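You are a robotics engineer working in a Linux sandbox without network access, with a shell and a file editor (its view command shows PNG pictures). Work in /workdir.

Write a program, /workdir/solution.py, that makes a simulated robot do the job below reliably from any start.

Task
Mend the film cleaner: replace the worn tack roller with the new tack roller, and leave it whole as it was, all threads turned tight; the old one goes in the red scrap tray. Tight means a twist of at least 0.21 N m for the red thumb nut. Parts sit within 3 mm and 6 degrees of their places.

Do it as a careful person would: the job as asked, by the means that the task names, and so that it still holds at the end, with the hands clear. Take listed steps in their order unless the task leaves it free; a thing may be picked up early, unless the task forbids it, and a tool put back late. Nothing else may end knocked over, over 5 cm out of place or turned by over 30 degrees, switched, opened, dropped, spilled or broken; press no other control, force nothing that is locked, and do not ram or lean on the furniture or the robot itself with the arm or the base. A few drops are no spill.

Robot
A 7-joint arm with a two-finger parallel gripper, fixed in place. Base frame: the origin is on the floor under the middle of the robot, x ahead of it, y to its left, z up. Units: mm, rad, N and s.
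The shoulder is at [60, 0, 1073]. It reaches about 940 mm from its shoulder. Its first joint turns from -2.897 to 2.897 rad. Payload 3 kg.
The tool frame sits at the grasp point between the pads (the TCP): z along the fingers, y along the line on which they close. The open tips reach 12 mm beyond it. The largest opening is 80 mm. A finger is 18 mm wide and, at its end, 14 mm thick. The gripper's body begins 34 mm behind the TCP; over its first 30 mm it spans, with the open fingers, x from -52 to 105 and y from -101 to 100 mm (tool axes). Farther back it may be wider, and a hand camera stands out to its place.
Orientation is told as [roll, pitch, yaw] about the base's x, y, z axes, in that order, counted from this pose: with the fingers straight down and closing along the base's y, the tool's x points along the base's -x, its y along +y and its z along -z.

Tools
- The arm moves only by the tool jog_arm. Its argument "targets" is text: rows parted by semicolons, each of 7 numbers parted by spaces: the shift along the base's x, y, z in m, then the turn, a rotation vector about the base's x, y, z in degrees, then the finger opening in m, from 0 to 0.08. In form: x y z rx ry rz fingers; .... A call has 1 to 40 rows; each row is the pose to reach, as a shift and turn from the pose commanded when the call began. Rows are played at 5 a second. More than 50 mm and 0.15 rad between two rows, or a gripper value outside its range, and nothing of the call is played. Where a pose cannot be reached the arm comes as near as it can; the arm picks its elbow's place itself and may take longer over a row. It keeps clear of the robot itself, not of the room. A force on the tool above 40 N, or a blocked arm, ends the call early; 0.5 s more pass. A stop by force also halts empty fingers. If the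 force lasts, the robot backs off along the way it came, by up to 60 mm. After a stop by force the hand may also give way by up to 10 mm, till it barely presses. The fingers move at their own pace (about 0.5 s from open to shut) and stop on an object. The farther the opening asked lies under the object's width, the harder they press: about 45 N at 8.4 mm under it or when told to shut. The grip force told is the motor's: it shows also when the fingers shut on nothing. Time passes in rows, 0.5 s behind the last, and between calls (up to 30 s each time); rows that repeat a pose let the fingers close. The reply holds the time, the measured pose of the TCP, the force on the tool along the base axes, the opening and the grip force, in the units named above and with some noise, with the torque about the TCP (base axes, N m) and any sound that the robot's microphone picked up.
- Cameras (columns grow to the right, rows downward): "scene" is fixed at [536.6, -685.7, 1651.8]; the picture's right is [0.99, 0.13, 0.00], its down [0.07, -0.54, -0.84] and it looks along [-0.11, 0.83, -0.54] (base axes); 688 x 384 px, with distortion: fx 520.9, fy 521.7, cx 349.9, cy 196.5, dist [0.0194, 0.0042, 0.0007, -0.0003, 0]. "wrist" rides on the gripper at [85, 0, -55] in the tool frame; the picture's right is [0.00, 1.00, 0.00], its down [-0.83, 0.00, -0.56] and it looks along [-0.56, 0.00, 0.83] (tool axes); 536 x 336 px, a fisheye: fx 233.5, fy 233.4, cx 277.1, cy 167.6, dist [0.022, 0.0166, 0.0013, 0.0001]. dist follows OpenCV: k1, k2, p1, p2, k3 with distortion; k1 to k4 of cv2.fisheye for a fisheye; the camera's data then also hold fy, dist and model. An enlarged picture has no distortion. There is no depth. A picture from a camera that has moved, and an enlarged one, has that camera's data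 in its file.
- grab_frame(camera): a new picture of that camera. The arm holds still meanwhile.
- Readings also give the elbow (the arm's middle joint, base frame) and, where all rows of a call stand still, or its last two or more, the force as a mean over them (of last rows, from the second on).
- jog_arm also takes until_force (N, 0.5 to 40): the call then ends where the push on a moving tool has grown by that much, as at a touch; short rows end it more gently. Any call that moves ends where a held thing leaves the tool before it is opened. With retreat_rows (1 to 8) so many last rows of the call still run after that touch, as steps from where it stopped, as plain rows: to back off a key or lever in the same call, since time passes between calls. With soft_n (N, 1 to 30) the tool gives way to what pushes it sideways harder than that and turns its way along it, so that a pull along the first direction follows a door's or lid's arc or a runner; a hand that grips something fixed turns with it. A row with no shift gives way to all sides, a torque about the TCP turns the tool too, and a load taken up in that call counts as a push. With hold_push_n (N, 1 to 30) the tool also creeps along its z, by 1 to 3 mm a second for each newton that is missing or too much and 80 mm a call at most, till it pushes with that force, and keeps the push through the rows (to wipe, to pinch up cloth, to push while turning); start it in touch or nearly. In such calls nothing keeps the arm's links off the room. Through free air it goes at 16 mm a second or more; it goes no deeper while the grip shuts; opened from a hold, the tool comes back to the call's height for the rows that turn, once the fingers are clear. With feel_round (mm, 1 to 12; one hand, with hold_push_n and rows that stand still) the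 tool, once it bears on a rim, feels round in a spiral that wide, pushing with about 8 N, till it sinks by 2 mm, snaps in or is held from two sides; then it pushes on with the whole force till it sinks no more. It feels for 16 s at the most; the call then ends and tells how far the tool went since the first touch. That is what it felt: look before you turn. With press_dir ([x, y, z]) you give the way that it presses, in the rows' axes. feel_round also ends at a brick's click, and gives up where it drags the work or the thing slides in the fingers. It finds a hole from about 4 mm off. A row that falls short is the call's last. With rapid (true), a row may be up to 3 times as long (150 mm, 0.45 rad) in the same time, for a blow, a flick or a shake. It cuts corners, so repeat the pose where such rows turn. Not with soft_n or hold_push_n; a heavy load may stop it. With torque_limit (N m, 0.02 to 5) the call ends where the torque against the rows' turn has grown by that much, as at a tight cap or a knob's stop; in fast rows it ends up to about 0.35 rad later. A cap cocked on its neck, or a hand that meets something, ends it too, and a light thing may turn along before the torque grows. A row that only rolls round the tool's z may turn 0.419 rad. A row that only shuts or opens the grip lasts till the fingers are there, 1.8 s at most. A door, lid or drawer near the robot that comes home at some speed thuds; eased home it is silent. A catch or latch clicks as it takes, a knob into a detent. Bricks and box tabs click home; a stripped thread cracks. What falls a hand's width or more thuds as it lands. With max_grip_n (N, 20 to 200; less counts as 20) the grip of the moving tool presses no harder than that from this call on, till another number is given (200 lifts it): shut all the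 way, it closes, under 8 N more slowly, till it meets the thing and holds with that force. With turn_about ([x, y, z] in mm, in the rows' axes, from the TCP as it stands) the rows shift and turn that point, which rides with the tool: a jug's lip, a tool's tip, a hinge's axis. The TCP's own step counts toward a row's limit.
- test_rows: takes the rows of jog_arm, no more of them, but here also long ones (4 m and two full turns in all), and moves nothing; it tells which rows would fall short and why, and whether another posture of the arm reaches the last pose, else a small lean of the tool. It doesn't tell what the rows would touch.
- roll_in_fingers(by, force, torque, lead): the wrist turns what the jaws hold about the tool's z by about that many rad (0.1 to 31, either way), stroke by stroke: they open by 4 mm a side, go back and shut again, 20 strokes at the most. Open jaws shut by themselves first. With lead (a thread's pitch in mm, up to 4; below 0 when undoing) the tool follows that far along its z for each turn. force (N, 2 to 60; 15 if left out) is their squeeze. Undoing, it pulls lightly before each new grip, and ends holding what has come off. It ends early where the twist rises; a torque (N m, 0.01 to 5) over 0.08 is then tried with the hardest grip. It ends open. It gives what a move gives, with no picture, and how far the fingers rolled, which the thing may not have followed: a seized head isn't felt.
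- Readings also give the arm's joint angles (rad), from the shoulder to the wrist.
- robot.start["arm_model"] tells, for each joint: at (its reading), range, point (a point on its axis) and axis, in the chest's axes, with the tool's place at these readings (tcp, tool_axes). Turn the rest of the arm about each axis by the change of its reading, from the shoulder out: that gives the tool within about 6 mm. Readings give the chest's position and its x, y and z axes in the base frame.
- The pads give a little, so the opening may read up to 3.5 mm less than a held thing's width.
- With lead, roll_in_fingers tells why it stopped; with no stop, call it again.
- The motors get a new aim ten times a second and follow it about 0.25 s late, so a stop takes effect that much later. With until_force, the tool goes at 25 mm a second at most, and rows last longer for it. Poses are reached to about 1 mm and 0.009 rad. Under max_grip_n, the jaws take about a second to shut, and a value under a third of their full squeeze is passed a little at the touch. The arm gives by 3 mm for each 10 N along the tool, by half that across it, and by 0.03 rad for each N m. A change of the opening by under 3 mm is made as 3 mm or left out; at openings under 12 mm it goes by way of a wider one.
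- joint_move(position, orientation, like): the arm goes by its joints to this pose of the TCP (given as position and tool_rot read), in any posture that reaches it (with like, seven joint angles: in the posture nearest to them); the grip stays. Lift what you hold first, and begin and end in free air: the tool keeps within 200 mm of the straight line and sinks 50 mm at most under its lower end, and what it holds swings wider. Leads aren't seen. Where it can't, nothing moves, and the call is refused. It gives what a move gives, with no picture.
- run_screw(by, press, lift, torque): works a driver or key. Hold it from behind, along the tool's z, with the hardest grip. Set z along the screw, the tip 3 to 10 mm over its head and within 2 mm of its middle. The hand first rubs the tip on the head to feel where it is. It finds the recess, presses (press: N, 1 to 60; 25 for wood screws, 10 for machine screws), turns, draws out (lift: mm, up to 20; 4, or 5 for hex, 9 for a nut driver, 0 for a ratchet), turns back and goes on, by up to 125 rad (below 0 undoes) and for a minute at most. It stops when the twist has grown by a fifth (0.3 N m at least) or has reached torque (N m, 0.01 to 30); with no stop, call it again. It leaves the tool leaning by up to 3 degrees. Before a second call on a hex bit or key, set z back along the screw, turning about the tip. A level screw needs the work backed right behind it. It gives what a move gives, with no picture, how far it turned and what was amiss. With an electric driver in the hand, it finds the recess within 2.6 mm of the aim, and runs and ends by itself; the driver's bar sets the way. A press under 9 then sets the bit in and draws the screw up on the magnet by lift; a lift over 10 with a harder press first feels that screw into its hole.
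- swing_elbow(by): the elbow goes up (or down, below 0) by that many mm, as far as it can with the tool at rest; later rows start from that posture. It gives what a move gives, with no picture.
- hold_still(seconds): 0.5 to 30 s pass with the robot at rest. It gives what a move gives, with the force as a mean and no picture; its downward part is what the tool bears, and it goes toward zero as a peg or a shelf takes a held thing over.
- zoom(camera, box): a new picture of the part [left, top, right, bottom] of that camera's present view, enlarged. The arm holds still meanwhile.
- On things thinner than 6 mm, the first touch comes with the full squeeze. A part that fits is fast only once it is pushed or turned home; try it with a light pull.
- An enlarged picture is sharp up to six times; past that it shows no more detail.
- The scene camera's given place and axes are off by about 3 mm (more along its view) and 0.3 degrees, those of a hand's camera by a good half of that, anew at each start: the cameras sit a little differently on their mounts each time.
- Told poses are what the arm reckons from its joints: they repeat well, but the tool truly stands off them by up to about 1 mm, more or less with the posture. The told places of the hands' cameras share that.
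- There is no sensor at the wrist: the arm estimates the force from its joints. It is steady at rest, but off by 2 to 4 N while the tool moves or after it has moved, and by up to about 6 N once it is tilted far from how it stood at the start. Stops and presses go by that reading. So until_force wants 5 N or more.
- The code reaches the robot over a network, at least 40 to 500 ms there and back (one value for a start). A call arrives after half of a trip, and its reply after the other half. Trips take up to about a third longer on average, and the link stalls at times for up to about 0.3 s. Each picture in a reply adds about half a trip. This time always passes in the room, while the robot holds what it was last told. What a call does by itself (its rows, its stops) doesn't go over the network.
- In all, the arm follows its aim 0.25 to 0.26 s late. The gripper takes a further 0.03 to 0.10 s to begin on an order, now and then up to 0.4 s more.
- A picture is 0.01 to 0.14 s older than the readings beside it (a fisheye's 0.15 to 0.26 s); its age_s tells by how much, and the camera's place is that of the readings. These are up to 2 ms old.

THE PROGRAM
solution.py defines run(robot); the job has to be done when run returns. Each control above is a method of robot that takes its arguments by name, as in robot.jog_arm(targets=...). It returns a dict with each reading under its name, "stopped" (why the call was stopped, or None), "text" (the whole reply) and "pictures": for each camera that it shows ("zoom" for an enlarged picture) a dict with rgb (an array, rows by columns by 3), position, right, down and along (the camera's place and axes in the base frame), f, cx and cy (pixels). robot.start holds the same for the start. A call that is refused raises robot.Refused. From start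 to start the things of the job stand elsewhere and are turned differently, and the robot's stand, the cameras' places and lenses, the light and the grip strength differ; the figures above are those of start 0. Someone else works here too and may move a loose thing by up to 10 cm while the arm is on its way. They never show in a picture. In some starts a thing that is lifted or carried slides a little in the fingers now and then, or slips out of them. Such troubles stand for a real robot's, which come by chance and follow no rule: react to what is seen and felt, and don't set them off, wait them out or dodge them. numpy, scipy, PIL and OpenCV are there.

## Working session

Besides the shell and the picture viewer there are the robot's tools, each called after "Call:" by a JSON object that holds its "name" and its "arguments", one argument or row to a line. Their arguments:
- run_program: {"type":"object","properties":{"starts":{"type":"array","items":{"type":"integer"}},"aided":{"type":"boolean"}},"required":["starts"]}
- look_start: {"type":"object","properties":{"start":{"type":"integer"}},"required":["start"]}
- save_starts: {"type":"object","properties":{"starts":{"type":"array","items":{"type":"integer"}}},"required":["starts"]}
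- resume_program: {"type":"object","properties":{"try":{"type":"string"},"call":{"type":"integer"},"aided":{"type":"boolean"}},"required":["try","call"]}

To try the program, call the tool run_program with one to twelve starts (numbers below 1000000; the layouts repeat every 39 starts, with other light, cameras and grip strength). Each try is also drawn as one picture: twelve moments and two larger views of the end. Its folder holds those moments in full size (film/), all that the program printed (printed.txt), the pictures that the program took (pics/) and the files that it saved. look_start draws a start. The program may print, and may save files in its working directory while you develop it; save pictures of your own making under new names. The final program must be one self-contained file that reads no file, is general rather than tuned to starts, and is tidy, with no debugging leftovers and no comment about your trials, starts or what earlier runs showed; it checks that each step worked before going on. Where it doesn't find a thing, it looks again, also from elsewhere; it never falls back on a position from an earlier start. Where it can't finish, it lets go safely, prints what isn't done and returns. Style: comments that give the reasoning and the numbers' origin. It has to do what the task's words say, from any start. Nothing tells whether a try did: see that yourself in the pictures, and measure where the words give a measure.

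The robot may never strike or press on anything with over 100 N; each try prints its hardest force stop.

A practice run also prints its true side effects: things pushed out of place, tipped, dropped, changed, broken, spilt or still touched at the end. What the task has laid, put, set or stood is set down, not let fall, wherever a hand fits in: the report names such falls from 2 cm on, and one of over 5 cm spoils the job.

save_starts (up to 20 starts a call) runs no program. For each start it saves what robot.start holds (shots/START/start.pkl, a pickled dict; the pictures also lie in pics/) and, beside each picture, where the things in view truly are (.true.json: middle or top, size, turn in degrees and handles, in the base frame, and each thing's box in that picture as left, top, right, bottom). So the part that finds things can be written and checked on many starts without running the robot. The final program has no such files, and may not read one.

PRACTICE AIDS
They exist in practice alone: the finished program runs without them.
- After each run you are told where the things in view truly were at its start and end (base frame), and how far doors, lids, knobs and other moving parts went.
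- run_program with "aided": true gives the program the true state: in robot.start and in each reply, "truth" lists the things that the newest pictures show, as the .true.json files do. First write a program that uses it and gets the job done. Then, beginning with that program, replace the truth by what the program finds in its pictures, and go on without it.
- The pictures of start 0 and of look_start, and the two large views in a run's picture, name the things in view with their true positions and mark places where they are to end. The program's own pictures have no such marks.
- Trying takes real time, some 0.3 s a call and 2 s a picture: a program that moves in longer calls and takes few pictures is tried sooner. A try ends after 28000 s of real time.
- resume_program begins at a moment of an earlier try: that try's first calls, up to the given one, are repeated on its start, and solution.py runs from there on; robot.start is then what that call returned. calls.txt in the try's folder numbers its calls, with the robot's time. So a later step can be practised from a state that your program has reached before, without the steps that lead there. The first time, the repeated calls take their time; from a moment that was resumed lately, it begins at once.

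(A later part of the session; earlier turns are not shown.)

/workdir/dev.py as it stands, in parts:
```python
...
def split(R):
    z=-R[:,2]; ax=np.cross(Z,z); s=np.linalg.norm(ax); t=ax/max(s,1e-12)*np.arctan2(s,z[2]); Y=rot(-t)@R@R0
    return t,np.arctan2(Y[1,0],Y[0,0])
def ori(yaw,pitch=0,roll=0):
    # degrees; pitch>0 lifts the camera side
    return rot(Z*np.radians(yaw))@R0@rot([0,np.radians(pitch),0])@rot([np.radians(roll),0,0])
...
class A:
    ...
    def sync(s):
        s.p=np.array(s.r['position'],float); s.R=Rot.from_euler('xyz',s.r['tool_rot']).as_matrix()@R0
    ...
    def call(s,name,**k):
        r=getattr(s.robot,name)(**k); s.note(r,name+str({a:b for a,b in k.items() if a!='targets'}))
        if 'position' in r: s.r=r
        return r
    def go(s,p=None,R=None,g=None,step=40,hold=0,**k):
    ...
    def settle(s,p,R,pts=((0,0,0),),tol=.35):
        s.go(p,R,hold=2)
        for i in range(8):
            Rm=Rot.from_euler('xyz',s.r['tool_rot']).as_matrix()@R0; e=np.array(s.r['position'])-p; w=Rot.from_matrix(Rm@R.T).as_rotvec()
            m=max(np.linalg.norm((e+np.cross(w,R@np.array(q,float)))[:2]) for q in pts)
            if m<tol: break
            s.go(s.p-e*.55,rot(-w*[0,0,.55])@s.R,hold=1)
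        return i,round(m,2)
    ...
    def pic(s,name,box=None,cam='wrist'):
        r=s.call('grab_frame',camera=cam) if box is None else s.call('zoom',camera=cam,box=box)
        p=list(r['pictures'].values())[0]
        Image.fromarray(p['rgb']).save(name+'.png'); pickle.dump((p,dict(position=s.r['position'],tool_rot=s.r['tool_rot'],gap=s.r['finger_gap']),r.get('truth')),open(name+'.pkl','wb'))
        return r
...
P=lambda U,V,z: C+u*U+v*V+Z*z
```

```bash
cd /workdir && ls && cat dev.py && cat mk.sh && cat src/a_geometry.py && cat ortho.py && cat mont.py && nproc && free -g
```

```text
dev.py
e1.py
e2.py
e3.py
e4.py
e5.py
e6.py
e7.py
e8.py
e9.py
grid.py
lg.py
mk.sh
mont.py
ortho.py
pics
runs
shots
solution.py
src
start0
t_mount.py
tab.py
import numpy as np, pickle, time
from scipy.spatial.transform import Rotation as Rot
from PIL import Image
Z=np.array([0,0,1.]); R0=np.diag([-1.,1,-1])
def rot(v): return Rot.from_rotvec(v).as_matrix()
def split(R):
    z=-R[:,2]; ax=np.cross(Z,z); s=np.linalg.norm(ax); t=ax/max(s,1e-12)*np.arctan2(s,z[2]); Y=rot(-t)@R@R0
    return t,np.arctan2(Y[1,0],Y[0,0])
def ori(yaw,pitch=0,roll=0):
    # degrees; pitch>0 lifts the camera side
    return rot(Z*np.radians(yaw))@R0@rot([0,np.radians(pitch),0])@rot([np.radians(roll),0,0])
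def unwrap(y,p):
    m=np.arctan2(p[1],p[0]-60)+np.pi/4; return m+(y-m+np.pi)%(2*np.pi)-np.pi
class A:
    def __init__(s,robot):
        s.robot=robot; s.r=robot.start; s.g=min(80,s.r['finger_gap']); s.sync(); s.log=open('log.txt','a'); s.T={}; s.note(s.r,'start')
    def sync(s):
        s.p=np.array(s.r['position'],float); s.R=Rot.from_euler('xyz',s.r['tool_rot']).as_matrix()@R0
    def note(s,r,tag):
        s.log.write(f'--- {tag}\n'+'\n'.join(l for l in r['text'].split('\n') if not l.startswith('chest'))+'\n')
        for t in r.get('truth') or []:
            s.log.write('   '+str(t)+'\n')
        s.log.flush()
    def call(s,name,**k):
        r=getattr(s.robot,name)(**k); s.note(r,name+str({a:b for a,b in k.items() if a!='targets'}))
        if 'position' in r: s.r=r
        return r
    def go(s,p=None,R=None,g=None,step=40,hold=0,**k):
        p=s.p if p is None else np.array(p,float)
        R=s.R if R is None else R
        if g is not None: s.g=g
        d=p-s.p; t0,y0=split(s.R); t1,y1=split(R); y0=unwrap(y0,s.p); y1=unwrap(y1,p)
        n=int(max(1,np.ceil(np.linalg.norm(d)/step),np.ceil((np.linalg.norm(t1-t0)+abs(y1-y0))/0.14)))
        rows=['%f %f %f %f %f %f %f'%(*(d*f/1000),*np.degrees(Rot.from_matrix(rot(t0+(t1-t0)*f)@rot(Z*(y0+(y1-y0)*f))@R0@s.R.T).as_rotvec()),s.g/1000) for f in np.arange(1,n+1)/n]
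        rows+=rows[-1:]*hold
        if len(rows)>40:
            r=s.go(s.p+d/2,None,step=step,**k)
            return r if r['stopped'] else s.go(p,R,step=step,hold=hold,**k)
        r=s.call('jog_arm',targets=';'.join(rows),**k); s.p=p; s.R=R
        if r['stopped']: s.sync()
        if 'out of reach' in r['text']: raise RuntimeError(r['text'])
        return r
    def settle(s,p,R,pts=((0,0,0),),tol=.35):
        s.go(p,R,hold=2)
        for i in range(8):
            Rm=Rot.from_euler('xyz',s.r['tool_rot']).as_matrix()@R0; e=np.array(s.r['position'])-p; w=Rot.from_matrix(Rm@R.T).as_rotvec()
            m=max(np.linalg.norm((e+np.cross(w,R@np.array(q,float)))[:2]) for q in pts)
            if m<tol: break
            s.go(s.p-e*.55,rot(-w*[0,0,.55])@s.R,hold=1)
        return i,round(m,2)
    def wig(s,depth,amp,rate,F,period=6):
        n=int(np.ceil(depth/rate)); k0=0; p0=s.p.copy()
        while k0<n:
            ks=np.arange(k0+1,min(n,k0+40)+1); k0=ks[-1]
            Q=[p0-Z*depth*k/n+(amp[0]*np.sin(2*np.pi*k/period/1.5)*u+amp[1]*np.sin(2*np.pi*k/period)*v)*(k<n) for k in ks]
            r=s.call('jog_arm',targets=';'.join('%f %f %f 0 0 0 %f'%(*((q-s.p)/1000),s.g/1000) for q in Q),until_force=F); s.p=Q[-1]
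            if r['stopped']: s.sync(); return r
        return r
    def pic(s,name,box=None,cam='wrist'):
        r=s.call('grab_frame',camera=cam) if box is None else s.call('zoom',camera=cam,box=box)
        p=list(r['pictures'].values())[0]
        Image.fromarray(p['rgb']).save(name+'.png'); pickle.dump((p,dict(position=s.r['position'],tool_rot=s.r['tool_rot'],gap=s.r['finger_gap']),r.get('truth')),open(name+'.pkl','wb'))
        return r
    def brief(s,tag):
        r=s.r; print(tag,r['t'],r['position'],np.round(np.degrees(r['tool_rot']),1).tolist(),r.get('mean force',r['force']),r['wrist_torque'],r['finger_gap'],r['grip_force'],r['stopped'])
def thing(tr,name): return [(t.get('centre'),t['yaw'],t.get('tilt')) for t in tr if t['name']==name]
C=np.array([540.9,562,0.]); u=np.array([.7071,-.7071,0]); v=np.array([.7071,.7071,0])
P=lambda U,V,z: C+u*U+v*V+Z*z
#!/bin/bash
cat dev.py $1 > solution.py
import itertools

import cv2
import numpy as np
from scipy import ndimage
from scipy.optimize import least_squares
from scipy.spatial import ConvexHull
from scipy.spatial.transform import Rotation

# ======================================================================================
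# Poses: 4 x 4 matrices, lengths in mm, angles in rad.
# ======================================================================================

UP = np.array([0.0, 0.0, 1.0])
DEG = np.pi / 180
# The tool's axes at tool_rot = 0, from the robot's description.
FINGERS_DOWN = np.diag([-1.0, 1.0, -1.0, 1.0])


def shift(x=0.0, y=0.0, z=0.0):
    pose = np.eye(4)
    pose[:3, 3] = x, y, z
    return pose


def turn(x=0.0, y=0.0, z=0.0):
    """The turn given by a rotation vector."""
    pose = np.eye(4)
    pose[:3, :3] = cv2.Rodrigues(np.array([x, y, z], float))[0]
    return pose


def nudge(step):
    """A small change of pose: three shifts, then a rotation vector."""
    return shift(*step[:3]) @ turn(*step[3:])


def inverse(pose):
    return np.linalg.inv(pose)


def moved(pose, points):
    return np.asarray(points, float) @ pose[:3, :3].T + pose[:3, 3]


def place(pose):
    return pose[:3, 3].copy()


def rotvec(pose):
    return Rotation.from_matrix(pose[:3, :3]).as_rotvec()


def heading(pose):
    return np.arctan2(pose[1, 0], pose[0, 0])


def level(point, yaw=0.0):
    return shift(*point) @ turn(z=yaw)


def at_height(pose, z):
    return shift(z=z - pose[2, 3]) @ pose


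def unit(vectors):
    return vectors / np.maximum(np.linalg.norm(vectors, axis=-1, keepdims=True), 1e-9)


def box_distance(points, low, high):
    """Distance from points to a box along the axes; below 0 inside it."""
    out = np.maximum(np.asarray(low) - points, points - np.asarray(high))
    return np.linalg.norm(np.maximum(out, 0), axis=-1) + np.minimum(out.max(axis=-1), 0)


def box_between(eye, points, low, high):
    """Which of the points the box hides from the eye (the slab test)."""
    way = points - eye
    way = np.where(np.abs(way) < 1e-9, 1e-9, way)
    a, b = (np.asarray(low) - eye) / way, (np.asarray(high) - eye) / way
    enter, leave = np.minimum(a, b).max(axis=-1), np.maximum(a, b).min(axis=-1)
    return (enter < leave) & (enter < 1) & (leave > 0)


import pickle, json, numpy as np, cv2
def proj(p,X):
    d=X-p['position']; x=d@p['right']; y=d@p['down']; z=d@p['along']
    m=p.get('model'); 
    if m=='fisheye':
        r=np.hypot(x,y); th=np.arctan2(r,z); k=p['dist']; t2=th*th
        s=th*(1+t2*(k[0]+t2*(k[1]+t2*(k[2]+t2*k[3]))))/np.maximum(r,1e-9); x=x*s;y=y*s
    else:
        x=x/z;y=y/z
        if m=='radial':
            k1,k2,p1,p2,k3=p['dist']; r2=x*x+y*y; s=1+r2*(k1+r2*(k2+r2*k3))
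            x,y=x*s+2*p1*x*y+p2*(r2+2*x*x),y*s+p1*(r2+2*y*y)+2*p2*x*y
    return np.stack([p['f']*x+p['cx'],p.get('fy',p['f'])*y+p['cy']],-1)
def truth(s):
    return json.load(open(f'shots/{s}/pics/000_scene.true.json'))['things']
if __name__=='__main__':
    out=[]
    for s in range(39):
        d=pickle.load(open(f'shots/{s}/start.pkl','rb')); p=d['pictures']['scene']; T=truth(s)
        b=[t for t in T if t['name'].startswith('yell')][0]; a=np.radians(b['yaw']); u=np.array([np.cos(a),np.sin(a),0]); v=np.array([-u[1],u[0],0])
        C=np.array([*b['centre'][:2],740.])
        U,V=np.meshgrid(np.arange(-700,600,2.5),np.arange(550,-350,-2.5))
        px=proj(p,C+U[...,None]*u+V[...,None]*v).astype(np.float32)
        im=cv2.remap(p['rgb'],px[...,0],px[...,1],cv2.INTER_LINEAR)
        for k in range(-700,600,100): cv2.line(im,(int((k+700)/2.5),0),(int((k+700)/2.5),360),(255,255,0) if k==0 else (90,90,90),1)
        for k in range(-300,550,100): cv2.line(im,(0,int((550-k)/2.5)),(520,int((550-k)/2.5)),(255,255,0) if k==0 else (90,90,90),1)
        S=np.array([60,0,740.])-C; c=(int((S@u+700)/2.5),int((550-S@v)/2.5)); cv2.circle(im,c,int(795/2.5),(0,255,255),1)
        cv2.putText(im,str(s),(5,20),0,.7,(255,0,255),2)
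        n=[t for t in T if t['name'].startswith('new')][0]; N=np.array(n['centre'])-C
        print(s,'new uv',int(N@u),int(N@v),'yaw',int(n['yaw']-b['yaw'])%180,'reach',int(np.hypot(n['centre'][0]-60,n['centre'][1])),'shoulder uv',int(S@u),int(S@v), end=' || ' if s%2==0 else '\n')
        out.append(im)
    sel=[0,4,5,11,16,22,23,26,27,31,37,36]
    cv2.imwrite('pics/v.png',np.vstack([np.hstack([out[i] for i in sel[k:k+3]]) for k in range(0,12,3)])[...,::-1])
import sys
from PIL import Image, ImageDraw
# mont.py out cols cell files...
out,cols,cell=sys.argv[1],int(sys.argv[2]),int(sys.argv[3]); fs=sys.argv[4:]
ims=[Image.open(f).convert('RGB') for f in fs]
ims=[im.resize((cell,int(im.height*cell/im.width)),Image.LANCZOS) for im in ims]
h=max(im.height for im in ims); rows=(len(ims)+cols-1)//cols
W=Image.new('RGB',(cell*cols,h*rows))
for i,(im,f) in enumerate(zip(ims,fs)):
    ImageDraw.Draw(im).text((3,3),'/'.join(f.split('/')[-3:])[-40:],fill=(255,255,0))
    W.paste(im,(cell*(i%cols),h*(i//cols)))
W.save(out)
2
               total        used        free      shared  buff/cache   available
Mem:               3           0           3           0           0           3
Swap:              0           0           0
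```

View /workdir/start0/pics/000_scene.png

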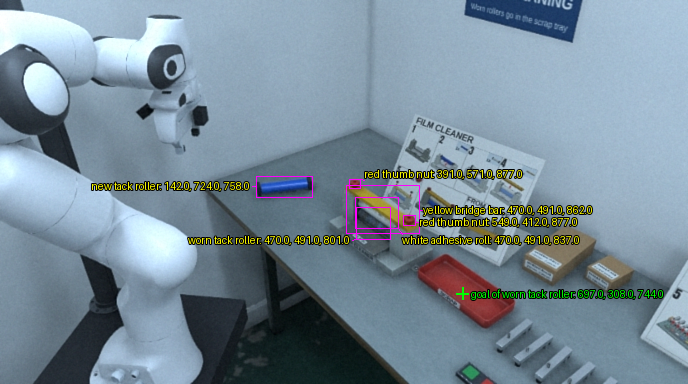

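View /workdir/start0/pics/000_wrist.png

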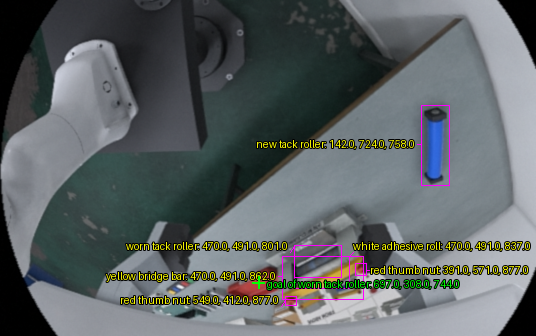

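```bash
cd /workdir && cat e6.py; echo ------; cat e7.py; echo -----; cat e9.py; echo ----; ls runs; cat runs/010_start1/calls.txt | cut -c1-150 | head -70; cat t_mount.py
```

```text
def run(robot):
    a=A(robot); t0=time.time()
    def T(n,r=None):
        x=[t for t in (r or a.r)['truth'] if t['name']==n]; return x[0] if x else None
    b=T('yellow bridge bar'); nw=T('new tack roller'); nuts=[t['centre'] for t in a.r['truth'] if t['name']=='red thumb nut']
    C=np.array([*b['centre'][:2],0.]); y=b['yaw']; u=rot(Z*np.radians(y))[:,0]; v=np.cross(Z,u); P=lambda U,V,z: C+u*U+v*V+Z*z
    a.go(P(0,-110,1080),ori(y+90,25),hold=1); a.pic('ov0')
    a.go(P(-230,-90,1040),ori(y+90,25),hold=1); a.pic('ov1')
    a.go(P(230,-90,1040),ori(y+90,25),hold=1); a.pic('ov2')
    k=0
    for U,V,z,yy,pp in ((112,0,930,0,0),(112,0,930,90,0),(112,0,930,180,0),(112,-20,930,90,30),(27,0,930,180,0),(-112,0,930,180,0),(-112,0,930,90,0),(-112,0,930,0,0),(-27,0,930,0,0)):
        a.go(P(U,V,z),ori(y+yy,pp),hold=1); a.pic(f'cal{k}'); k+=1
    N=np.array(nw['centre']); ny=nw['yaw']; az=np.degrees(np.arctan2(N[1],N[0]-60)); ny=az+45+(ny-az-45+90)%180-90
    a.go(N+Z*200,ori(ny,10),hold=1); a.pic('h0'); n2=T('new tack roller',a.pic('h0s',None,'scene'))
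    print('new',nw['centre'],nw['yaw'],'->',n2 and (n2['centre'],n2['yaw']))
    for rep in range(3):
        for it in range(3):
            a.go(N+Z*70,ori(ny,10),g=70,hold=1); n2=T('new tack roller',a.pic(f'h{rep+1}'))
            if n2 is None: print('gone'); return
            if np.linalg.norm(N-n2['centre'])<3: break
            print('moved',N,n2['centre'],n2['yaw'],n2['tilt'],a.r['t']); N=np.array(n2['centre']); ny=az+45+(n2['yaw']-az-45+90)%180-90
        a.go(N+Z*5); a.go(N,step=3); a.go(g=0,hold=2); o=[]
        for d in ([0,0,30],[0,0,150],[0,0,150]+u*100,[0,0,150],[0,0,30]):
            r=a.go(N+d,hold=1); n2=T('new tack roller',a.pic(f'c{rep}_{len(o)}'))
            o.append((n2 and (np.round(a.R.T@(n2['centre']-np.array(r['position']))).astype(int).tolist(),n2['tilt']),r['finger_gap']))
            if r['stopped']: print('STOP',r['t'],r['stopped'],r['position'],n2, [l for l in r['text'].split('\n') if 'sound' in l or 'heard' in l]); break
        print(rep,o[0],o[-1],a.r['grip_force'])
        if r['stopped']: a.g=70; continue
        a.go(N+Z*12); a.go(N-Z*3,step=1,until_force=6); a.go(g=60,hold=2)
    a.go(N+Z*150); print('real',int(time.time()-t0))
------
def run(robot):
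    a=A(robot); a.g=0
    def res(tag,z0,n):
        r=a.r; d=np.array(r['position'])-C; print(tag,'dz %.1f uv %.1f %.1f'%(d[2]-z0,d@u,d@v),'F %.0f %.0f %.0f'%(r['force']@u,r['force']@v,r['force'][2]),'STOP' if r['stopped'] else '',[t[2] for t in thing(r['truth'],n)][-1:],end='; ')
    W='worn tack roller'; B='yellow bridge bar'
    a.go(P(0,0,885),ori(135,10),step=8)
    for du,dv in ((0,0),(1,0),(-1,0),(0,1),(0,-1),(-2,0),(0,2)):
        a.settle(P(du,dv,882),ori(135,10),((85,0,0),(-85,0,0))); a.go(a.p-Z*45,step=2,until_force=10); res(f'R{du,dv}',801,W)
        a.go(P(0,0,a.p[2])); a.go(a.p*[1,1,0]+Z*797,step=2,until_force=15); res('',801,W); print()
        a.go(g=45,hold=1); a.settle(P(0,0,801),ori(135,10)); a.go(g=0,hold=1); a.go(a.p*[1,1,0]+Z*882,step=8)
    a.settle(P(0,0,882),ori(135,10)); a.go(a.p-Z*84,step=2,until_force=10); a.go(g=60,hold=2); a.go(P(0,0,940))
    a.go(P(260,-205,940)); a.go(P(260,-205,758),step=30); a.go(g=0,hold=2); a.go(P(260,-205,920)); a.go(P(0,0,920)); a.pic('w0');a.settle(P(0,0,880),ori(135,10)); a.go(a.p-Z*46,step=2,until_force=10); res('white',837,'white adhesive roll'); a.go(g=60,hold=2); a.go(P(0,0,940))
    a.go(P(30,-200,940),ori(135)); a.go(P(30,-200,753.7),step=30); a.go(g=0,hold=2); a.go(P(30,-200,920)); a.go(P(30,0,920)); a.go(P(30,0,900),hold=2); a.pic('b0',[217,0,337,90])
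    for du,dv in ((0,0),(1,0),(-1,0),(0,1),(0,-1),(2,0),(0,2)):
        print(a.settle(P(30+du,dv,898),ori(135),((82,0,0),(-142,0,0))),end=''); a.go(a.p-Z*31,step=1,until_force=10); res(f'B{du,dv}',869.5,B); print(); a.go(a.p*[1,1,0]+Z*898,step=4)
    a.settle(P(30,0,898),ori(135)); a.go(a.p-Z*31,step=1,until_force=8); res('bar',869.5,B); a.go(g=60,hold=2); a.go(P(30,0,940))
    a.go(P(200,-130,940),ori(90)); a.go(P(200,-130,754),step=30); a.go(g=0,hold=2); a.go(P(200,-130,930)); a.go(P(112,0,930),ori(180));  a.go(P(112,0,905),hold=2); a.pic('n0',[217,170,337,290])
    for du,dv in ((0,0),(1,0),(2,0),(0,1),(0,2),(-1,0),(-2,0),(0,-1),(0,-2)):
        a.settle(P(112+du,dv,900),ori(180)); a.go(a.p-Z*16,step=.5,until_force=8); res(f'N{du,dv}',882,'red thumb nut'); print(); a.go(a.p*[1,1,0]+Z*900,step=4)
    a.go(P(112,0,900))
-----
def run(robot):
    a=A(robot); a.g=0
    def res(tag):
        r=a.r; d=np.array(r['position'])-C; t=[t for t in r['truth'] if t['name'].startswith('worn')][0]
        print(tag,'dz %.1f uv %.1f %.1f'%(d[2]-801,d@u,d@v),'F %.0f %.0f %.0f'%(r['force']@u,r['force']@v,r['force'][2]),'STOP' if r['stopped'] else '',t['tilt'],int(t['foot_top_z'][1]-t['foot_top_z'][0]),end='; ')
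    a.go(P(0,0,880),ori(135,10),step=8)
    for du,dv in ((0,0),(0,.7),(0,-.7),(.8,0),(-.8,0),(0,1.3),(1.5,-.5)):
        a.settle(P(du,dv,877),ori(135,10),((85,0,0),(-85,0,0)),.5); p=a.p.copy()
        a.wig(24,(1.,1.2),.3,20); res(f'R{du,dv}')
        if a.r['stopped']: return
        a.wig(54,(.6,.6),1.5,15); res('')
        if a.r['position'][2]>815: return
        a.wig(a.r['position'][2]-798,(.6,.6),.5,15); res(''); print()
        if a.r['position'][2]>808: return
        a.go(g=45,hold=1); a.go(P(0,0,801),ori(135,10),step=2,until_force=10); a.go(g=0,hold=1); a.go(a.p*[1,1,0]+Z*880,step=8)
----
002_start1
004_start1
005_start1
006_start1
007_start1
008_start1
009_start18
010_start1
011_start1
012_start39
012_start40
012_start47
012_start50
012_start52
012_start55
012_start57
012_start64
012_start67
012_start69
012_start71
012_start76
013_start1
014_start1
014_start40
015_start1
016_start1
1 2.5 s jog_arm
2 2.8 s zoom
3 4.4 s jog_arm
4 4.8 s zoom
5 6.8 s jog_arm
6 7.1 s zoom
7 32.6 s roll_in_fingers
8 32.9 s zoom
9 96.5 s roll_in_fingers
10 159.7 s roll_in_fingers
11 160.0 s zoom
12 193.7 s roll_in_fingers
13 194.0 s zoom
14 195.4 s jog_arm
15 200.3 s jog_arm
16 201.4 s swing_elbow
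17 203.3 s jog_arm
18 205.1 s jog_arm
19 207.0 s jog_arm
20 208.8 s jog_arm
21 210.1 s jog_arm
22 210.5 s zoom
23 212.5 s jog_arm
24 216.7 s jog_arm
25 218.0 s jog_arm
26 290.2 s roll_in_fingers
27 353.4 s roll_in_fingers
28 400.8 s roll_in_fingers
29 402.0 s jog_arm
30 407.3 s jog_arm
31 408.5 s swing_elbow
32 411.6 s jog_arm
33 413.5 s jog_arm
34 415.5 s jog_arm
35 417.3 s jog_arm
36 419.2 s jog_arm
37 422.0 s jog_arm
38 422.4 s grab_frame
39 423.9 s jog_arm
40 424.3 s grab_frame
41 425.6 s jog_arm
42 426.1 s grab_frame
import pickle,numpy as np,glob
exec(open('src/a_geometry.py').read())
np.set_printoptions(precision=4,suppress=True,linewidth=200)
for s in (47,52,55,76):
    o=[]
    for f in sorted(glob.glob(f'runs/012_start{s}/*.pkl')):
        if 'h0s' in f: continue
        p,d,_=pickle.load(open(f,'rb'))
        T=shift(*d['position']); T[:3,:3]=Rotation.from_euler('xyz',d['tool_rot']).as_matrix(); T=T@FINGERS_DOWN
        Cm=shift(*p['position']); Cm[:3,:3]=np.array([p['right'],p['down'],p['along']]).T
        M=inverse(T)@Cm; o.append([*M[:3,3],*M[:3,2],*M[:3,0]])
    o=np.array(o); print(s,len(o),o.mean(0)); print('   ',o.std(0))
    if s==47: print(o[-12:,:3].T)
```

```bash
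cd /workdir && tail -5 runs/015_start1/calls.txt; wc -l runs/015_start1/calls.txt; cat runs/015_start1/printed.txt | tail -20
cat > e10.py <<'EOF'
def run(robot):
    a=A(robot); a.g=0
    def res(tag):
        r=a.r; d=np.array(r['position'])-C
        print(tag,r['t'],'z %.1f uv %.1f %.1f'%(d[2],d@u,d@v),np.round(np.degrees(r['tool_rot']),1),r['force'],r['wrist_torque'],r['finger_gap'],r['stopped'],[t['centre'] for t in r['truth'] if t['name'].startswith('red th')])
    res('s')
    a.settle(P(112,0,900),ori(180)); a.go(a.p-Z*14,step=.5,until_force=6); res('down')
    for i in range(6):
        r=a.call('roll_in_fingers',by=31,force=20,lead=1.25,torque=0.3); a.sync(); res('roll'); print(r['text'].split('\n')[0][:300], [ (k,r[k]) for k in r if k not in ('text','truth','pictures','position','tool_rot','force','joint angles','elbow','chest position','chest axes')])
        if r['stopped']: break
    a.g=50; a.pic('tight')
EOF
./mk.sh e10.py
```

```text
395 1066.0 s jog_arm
396 1067.3 s jog_arm
397 1072.9 s jog_arm
398 1074.4 s jog_arm
399 1075.5 s jog_arm
399 runs/015_start1/calls.txt
R(0, 1) dz 63.0 uv 0.2 2.6 F 1 2 3 STOP [40];  dz 60.3 uv -0.4 2.4 F -3 1 1 STOP [40]; 
R(0, -1) dz 56.8 uv -0.9 -0.4 F -3 1 0 STOP [12];  dz 32.6 uv -0.6 2.0 F -1 1 -0 STOP [14]; 
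R(-2, 0) dz 36.2 uv -2.3 0.2 F 1 1 0  [17];  dz 30.9 uv 0.4 3.0 F -4 -2 8 STOP [15]; 
R(0, 2) dz 58.5 uv -0.2 2.6 F 0 1 -0 STOP [12];  dz 53.1 uv -0.5 1.3 F -2 1 -1 STOP [14]; 
white dz -0.1 uv 0.1 0.0 F -0 -2 5  [1]; (4, np.float64(0.33))B(0, 0) dz 0.1 uv 30.5 0.6 F 1 1 5  [0]; 
(7, np.float64(0.67))B(1, 0) dz 0.1 uv 31.0 0.1 F -0 -1 2  [0]; 
(7, np.float64(0.48))B(-1, 0) dz 0.3 uv 29.6 0.1 F -2 -2 6  [0]; 
(1, np.float64(0.32))B(0, 1) dz 0.3 uv 29.7 0.8 F -1 -2 -0 STOP [1]; 
(3, np.float64(0.22))B(0, -1) dz 0.2 uv 30.1 -0.7 F -3 -2 5  [0]; 
(5, np.float64(0.3))B(2, 0) dz 0.1 uv 31.5 0.3 F -2 0 5  [0]; 
(7, np.float64(0.7))B(0, 2) dz 16.3 uv 29.6 2.1 F -1 -5 1 STOP [6]; 
bar dz 0.8 uv 32.7 0.6 F -4 -0 3  [0]; N(0, 0) dz 6.9 uv 111.6 -0.6 F -1 -0 2 STOP [0]; 
N(1, 0) dz 11.2 uv 112.4 -0.4 F -1 0 3 STOP [0]; 
N(2, 0) dz 11.5 uv 114.1 0.6 F -2 1 2 STOP [1]; 
N(0, 1) dz 11.1 uv 111.7 0.4 F 0 0 2 STOP [1]; 
N(0, 2) dz 11.7 uv 112.4 2.1 F -0 1 3 STOP [1]; 
N(-1, 0) dz 7.4 uv 111.6 -0.1 F 1 1 2 STOP [0]; 
N(-2, 0) dz 11.8 uv 109.8 -0.1 F -0 1 2 STOP [1]; 
N(0, -1) dz 7.4 uv 111.5 -0.5 F 0 1 4 STOP [0]; 
N(0, -2) dz 7.6 uv 111.6 -0.7 F -3 9 2 STOP [0]; 
```

Call:
{"name": "resume_program", "arguments": {
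  "try": "runs/015_start1",
  "call": 399,
  "aided": true
}}

```text
start 1: the program ran to its end; ended at 1298 s after 7 calls; force stops 29, the hardest at 109 N; side effects: none; picture: runs/017_start1/film.png
truly, at the start (base frame, mm): new tack roller middle [279.0, 711.0, 758.0], turned -150.0 degrees; white adhesive roll middle [541.0, 562.0, 837.0], turned -45.0 degrees; yellow bridge bar middle [541.0, 562.0, 862.0], turned -45.0 degrees; red thumb nut middle [462.0, 641.0, 877.0], turned -45.0 degrees; red thumb nut middle [620.0, 483.0, 877.0], turned -45.0 degrees; worn tack roller middle [541.0, 562.0, 801.0], turned -45.0 degrees; red scrap tray top [767.0, 378.0, 744.0], turned -45.0 degrees
truly, at the end (base frame, mm): new tack roller middle [279.0, 711.0, 758.0], turned -150.0 degrees; white adhesive roll middle [542.0, 562.0, 837.0], turned -45.0 degrees; yellow bridge bar middle [542.0, 562.0, 862.0], turned -45.0 degrees; red thumb nut middle [647.0, 273.0, 749.0], turned -106.0 degrees; red thumb nut middle [620.0, 483.0, 877.0], turned -98.0 degrees; worn tack roller middle [615.0, 551.0, 800.0], turned -12.0 degrees; red scrap tray top [767.0, 378.0, 744.0], turned -45.0 degrees; red scrap tray middle [767.0, 378.0, 755.0], turned -45.0 degrees; leaflet middle [678.0, 752.0, 873.0], turned -50.0 degrees; test lever middle [869.0, 240.0, 759.0], turned -44.0 degrees; pack of adhesive rolls middle [1025.0, 537.0, 765.0], turned -42.0 degrees
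s 1075.5 z 900.2 uv 112.2 -1.2 [-1.000e-01 -4.000e-01 -1.798e+02] [-0.5, 0.7, 1.6] [-0.15, 0.04, -0.14] 29.1 None [[647.0, 273.0, 749.0], [620.0, 482.0, 895.0]]
down 1082.1 z 889.7 uv 111.5 -0.5 [-1.000e-01  1.000e-01  1.797e+02] [-0.2, 1.5, 1.6] [-0.4, 0.05, -0.01] 29.1 stopped in row 21: the force on the tool changed by as much as was asked; the commanded pose now lies on the row's line, as far along as the tool got [[647.0, 273.0, 749.0], [620.0, 483.0, 884.0]]
roll 1147.9 z 889.6 uv 111.6 -0.4 [  0.4  -0.2 -70.7] [0.4, 1.1, 1.5] [-0.12, 0.04, -0.24] 45.4 None [[647.0, 273.0, 749.0], [620.0, 483.0, 880.0]]
t: 1147.9 [('stopped', None), ('t', 1147.9), ('mean force', [0.31, 1.06, 1.62]), ('wrist_torque', [-0.12, 0.04, -0.24]), ('finger_gap', 45.4), ('grip_force', 0.0), ('stops so far', '30, the hardest at 109 N'), ('fingers rolled', 20.071), ('strokes', 7)]
roll 1211.3 z 889.7 uv 111.3 -0.3 [ -0.2  -0.9 -71.3] [-0.8, 0.4, 0.3] [-0.04, -0.04, 0.01] 45.4 None [[647.0, 273.0, 749.0], [620.0, 483.0, 877.0]]
t: 1211.3 [('stopped', None), ('t', 1211.3), ('mean force', [-0.68, 0.42, 0.42]), ('wrist_torque', [-0.04, -0.04, 0.01]), ('finger_gap', 45.4), ('grip_force', 0.1), ('stops so far', '30, the hardest at 109 N'), ('fingers rolled', 15.708), ('strokes', 6)]
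roll 1274.0 z 889.4 uv 111.2 -0.8 [1.000e-01 9.000e-01 1.598e+02] [1.0, 0.5, 1.5] [-0.08, 0.31, 0.03] 45.6 None [[647.0, 273.0, 749.0], [620.0, 483.0, 877.0]]
t: 1274.0 [('stopped', None), ('t', 1274.0), ('mean force', [0.95, 0.65, 1.32]), ('wrist_torque', [-0.08, 0.31, 0.03]), ('finger_gap', 45.6), ('grip_force', 0.2), ('stops so far', '30, the hardest at 109 N'), ('fingers rolled', 5.62), ('strokes', 7)]
roll 1297.2 z 889.6 uv 111.6 -0.4 [-0.2  0.5 97.1] [0.9, 1.5, 0.7] [-0.16, 0.05, 0.22] 44.8 the twist at the wrist rose to the torque asked for [[647.0, 273.0, 749.0], [620.0, 483.0, 877.0]]
t: 1297.2 [('stopped', 'the twist at the wrist rose to the torque asked for'), ('t', 1297.2), ('mean force', [0.93, 1.53, 0.73]), ('wrist_torque', [-0.16, 0.05, 0.22]), ('finger_gap', 44.8), ('grip_force', 0.0), ('stops so far', '30, the hardest at 109 N'), ('fingers rolled', 1.065), ('strokes', 4)]
```

```bash
cd /workdir && grep -v "^   {" runs/017_start1/log.txt | tail -50 | cut -c1-260; grep "red thumb" runs/017_start1/log.txt | tail -2; wc -l runs/017_start1/calls.txt
cat > e11.py <<'EOF'
def run(robot):
    a=A(robot); a.g=45
    def res(tag):
        r=a.r; d=np.array(r['position'])-C
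        print(tag,r['t'],'z %.1f'%(d[2]),'yaw %.1f'%np.degrees(r['tool_rot'][2]),r['wrist_torque'][2],r['finger_gap'],r['stopped'] and r['stopped'][:40],[t['yaw'] for t in r['truth'] if t['name'].startswith('red th')][-1], [l for l in r['text'].split('\n') if 'sound' in l or 'heard' in l])
    a.go(P(112,0,882),ori(150),hold=1); res('s')
    a.go(g=0,hold=2); res('g')
    y=150
    for i in range(14):
        y-=2; a.go(None,ori(y),hold=2); res('cw')
    for i in range(14):
        y+=3; a.go(None,ori(y),hold=2); res('ccw')
EOF
./mk.sh e11.py
```

```text
joint angles: [0.836, 0.801, -0.169, 1.351, 0.138, 0.997, 1.878]
elbow: [259.8, 200.9, 1235.0]
stops so far: 30, the hardest at 109 N
fingers rolled: 20.071
strokes: 7
--- roll_in_fingers{'by': 31, 'force': 20, 'lead': 1.25, 'torque': 0.3}
t: 1211.3
position: [619.4, 483.1, 889.7]
tool_rot: [-0.004, -0.016, -1.244]
force: [-0.8, 0.4, 0.3]
mean force: [-0.68, 0.42, 0.42]
wrist_torque: [-0.04, -0.04, 0.01]
finger_gap: 45.4
grip_force: 0.1
joint angles: [0.831, 0.81, -0.161, 1.333, 0.122, 1.018, 1.899]
elbow: [262.0, 202.0, 1232.0]
stops so far: 30, the hardest at 109 N
fingers rolled: 15.708
strokes: 6
--- roll_in_fingers{'by': 31, 'force': 20, 'lead': 1.25, 'torque': 0.3}
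t: 1274.0
position: [618.9, 482.8, 889.4]
tool_rot: [0.002, 0.016, 2.789]
force: [1.0, 0.5, 1.5]
mean force: [0.95, 0.65, 1.32]
wrist_torque: [-0.08, 0.31, 0.03]
finger_gap: 45.6
grip_force: 0.2
joint angles: [0.372, 0.857, 0.482, 1.342, -0.435, 1.04, -1.859]
elbow: [312.9, 139.9, 1224.8]
stops so far: 30, the hardest at 109 N
fingers rolled: 5.62
strokes: 7
--- roll_in_fingers{'by': 31, 'force': 20, 'lead': 1.25, 'torque': 0.3}
t: 1297.2
position: [619.5, 482.8, 889.6]
tool_rot: [-0.004, 0.009, 1.695]
force: [0.9, 1.5, 0.7]
mean force: [0.93, 1.53, 0.73]
wrist_torque: [-0.16, 0.05, 0.22]
finger_gap: 44.8
grip_force: 0.0
joint angles: [0.496, 0.822, 0.302, 1.339, -0.269, 1.021, -0.848]
elbow: [299.1, 156.9, 1230.0]
stops so far: 30, the hardest at 109 N
fingers rolled: 1.065
strokes: 4
stopped: the twist at the wrist rose to the torque asked for
--- grab_frame{'camera': 'wrist'}
taken
   {'name': 'red thumb nut', 'centre': [647.0, 273.0, 749.0], 'size': [30.0, 30.0, 17.0], 'yaw': -106.0, 'tilt': 0, 'foot_top_z': [740.0, 757.0]}
   {'name': 'red thumb nut', 'centre': [620.0, 483.0, 877.0], 'size': [30.0, 30.0, 17.0], 'yaw': -98.0, 'tilt': 0, 'foot_top_z': [868.0, 885.0]}
406 runs/017_start1/calls.txt
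```

```bash
cd /workdir && ./mk.sh e11.py; grep "red thumb nut', 'centre': \[62" runs/017_start1/log.txt | cut -c1-170
```

```text
   {'name': 'red thumb nut', 'centre': [620.0, 482.0, 895.0], 'size': [30.0, 30.0, 17.0], 'yaw': -92.0, 'tilt': 0, 'foot_top_z': [886.0, 903.0]}
   {'name': 'red thumb nut', 'centre': [621.0, 483.0, 895.0], 'size': [30.0, 30.0, 17.0], 'yaw': -92.0, 'tilt': 1, 'foot_top_z': [886.0, 904.0]}
   {'name': 'red thumb nut', 'centre': [620.0, 483.0, 884.0], 'size': [30.0, 30.0, 17.0], 'yaw': -93.0, 'tilt': 0, 'foot_top_z': [875.0, 893.0]}
   {'name': 'red thumb nut', 'centre': [620.0, 483.0, 880.0], 'size': [30.0, 30.0, 17.0], 'yaw': -163.0, 'tilt': 0, 'foot_top_z': [871.0, 889.0]}
   {'name': 'red thumb nut', 'centre': [620.0, 483.0, 877.0], 'size': [30.0, 30.0, 17.0], 'yaw': 17.0, 'tilt': 0, 'foot_top_z': [868.0, 886.0]}
   {'name': 'red thumb nut', 'centre': [620.0, 483.0, 877.0], 'size': [30.0, 30.0, 17.0], 'yaw': -97.0, 'tilt': 0, 'foot_top_z': [868.0, 885.0]}
   {'name': 'red thumb nut', 'centre': [620.0, 483.0, 877.0], 'size': [30.0, 30.0, 17.0], 'yaw': -98.0, 'tilt': 0, 'foot_top_z': [868.0, 885.0]}
   {'name': 'red thumb nut', 'centre': [620.0, 483.0, 877.0], 'size': [30.0, 30.0, 17.0], 'yaw': -98.0, 'tilt': 0, 'foot_top_z': [868.0, 885.0]}
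```

Call:
{"name": "resume_program", "arguments": {
  "try": "runs/017_start1",
  "call": 406,
  "aided": true
}}

```text
start 1: the program ran to its end; ended at 1343 s after 30 calls; force stops 0; side effects: fc nut is still touched; picture: runs/018_start1/film.png
truly, at the start (base frame, mm): new tack roller middle [279.0, 711.0, 758.0], turned -150.0 degrees; white adhesive roll middle [541.0, 562.0, 837.0], turned -45.0 degrees; yellow bridge bar middle [541.0, 562.0, 862.0], turned -45.0 degrees; red thumb nut middle [462.0, 641.0, 877.0], turned -45.0 degrees; red thumb nut middle [620.0, 483.0, 877.0], turned -45.0 degrees; worn tack roller middle [541.0, 562.0, 801.0], turned -45.0 degrees; red scrap tray top [767.0, 378.0, 744.0], turned -45.0 degrees
truly, at the end (base frame, mm): new tack roller middle [279.0, 711.0, 758.0], turned -150.0 degrees; yellow bridge bar middle [542.0, 562.0, 862.0], turned -45.0 degrees; red thumb nut middle [647.0, 273.0, 749.0], turned -106.0 degrees; red thumb nut middle [620.0, 483.0, 877.0], turned -63.0 degrees; worn tack roller middle [615.0, 551.0, 800.0], turned -12.0 degrees; red scrap tray top [767.0, 378.0, 744.0], turned -45.0 degrees; red scrap tray middle [767.0, 378.0, 755.0], turned -45.0 degrees; leaflet middle [678.0, 752.0, 873.0], turned -50.0 degrees; test lever middle [869.0, 240.0, 759.0], turned -44.0 degrees; pack of adhesive rolls middle [1025.0, 537.0, 765.0], turned -42.0 degrees
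s 1300.2 z 882.3 yaw 150.0 0.16 44.8 None -98.0 []
g 1301.9 z 882.3 yaw 150.1 0.18 28.8 None -98.0 []
cw 1303.3 z 882.3 yaw 148.6 0.45 28.8 None -99.0 []
cw 1304.8 z 882.3 yaw 146.3 0.41 28.8 None -101.0 []
cw 1306.3 z 882.3 yaw 144.6 0.54 28.8 None -102.0 []
cw 1307.7 z 882.3 yaw 142.3 0.63 29.1 None -102.0 []
cw 1309.3 z 882.2 yaw 140.5 0.51 29.1 None -102.0 []
cw 1310.8 z 882.2 yaw 138.4 0.3 29.1 None -102.0 []
cw 1312.3 z 882.2 yaw 136.3 0.3 29.1 None -102.0 []
cw 1313.7 z 882.2 yaw 134.3 0.34 29.1 None -103.0 []
cw 1315.2 z 882.2 yaw 132.0 0.11 29.1 None -103.0 []
cw 1316.7 z 882.1 yaw 129.9 0.22 28.8 None -103.0 []
cw 1318.1 z 882.1 yaw 128.0 0.06 28.6 None -103.0 []
cw 1319.6 z 882.1 yaw 125.6 -0.15 28.6 None -103.0 []
cw 1321.1 z 882.0 yaw 124.1 -0.01 28.6 None -103.0 []
cw 1322.5 z 882.0 yaw 122.3 0.28 28.3 None -103.0 []
ccw 1324.0 z 882.0 yaw 124.3 -0.3 28.3 None -102.0 []
ccw 1325.5 z 881.9 yaw 127.5 -0.53 28.6 None -99.0 []
ccw 1326.9 z 881.9 yaw 130.4 -0.47 28.6 None -96.0 []
ccw 1328.4 z 881.9 yaw 133.3 -0.35 28.6 None -94.0 []
ccw 1329.8 z 881.9 yaw 136.7 -0.23 28.6 None -90.0 []
ccw 1331.3 z 881.9 yaw 139.5 -0.09 28.6 None -87.0 []
ccw 1332.7 z 881.8 yaw 142.6 0.05 28.6 None -84.0 []
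ccw 1334.2 z 881.8 yaw 145.7 -0.01 28.3 None -81.0 []
ccw 1335.6 z 881.8 yaw 148.7 -0.07 28.3 None -78.0 []
ccw 1337.1 z 881.8 yaw 151.9 -0.16 28.3 None -75.0 []
ccw 1338.6 z 881.8 yaw 154.9 -0.06 28.3 None -72.0 []
ccw 1340.0 z 881.8 yaw 157.7 0.02 28.3 None -69.0 []
ccw 1341.5 z 881.8 yaw 160.9 -0.11 28.3 None -66.0 []
ccw 1343.0 z 881.8 yaw 163.7 -0.01 28.3 None -63.0 []
```

```bash
cd /workdir && python mont.py pics/m.png 3 536 runs/012_start47/{ov0,ov1,ov2}.png runs/012_start76/{ov0,ov1,ov2}.png runs/012_start52/{cal0,cal1,cal4}.png runs/012_start55/{h0,h1,c0_1}.png; python mont.py pics/m2.png 4 400 runs/011_start1/{b0,b1,w0,w1,w2,w3,w4,w5,o0,s0,s1}.png runs/015_start1/n0.png
```

```text
(no output)
```

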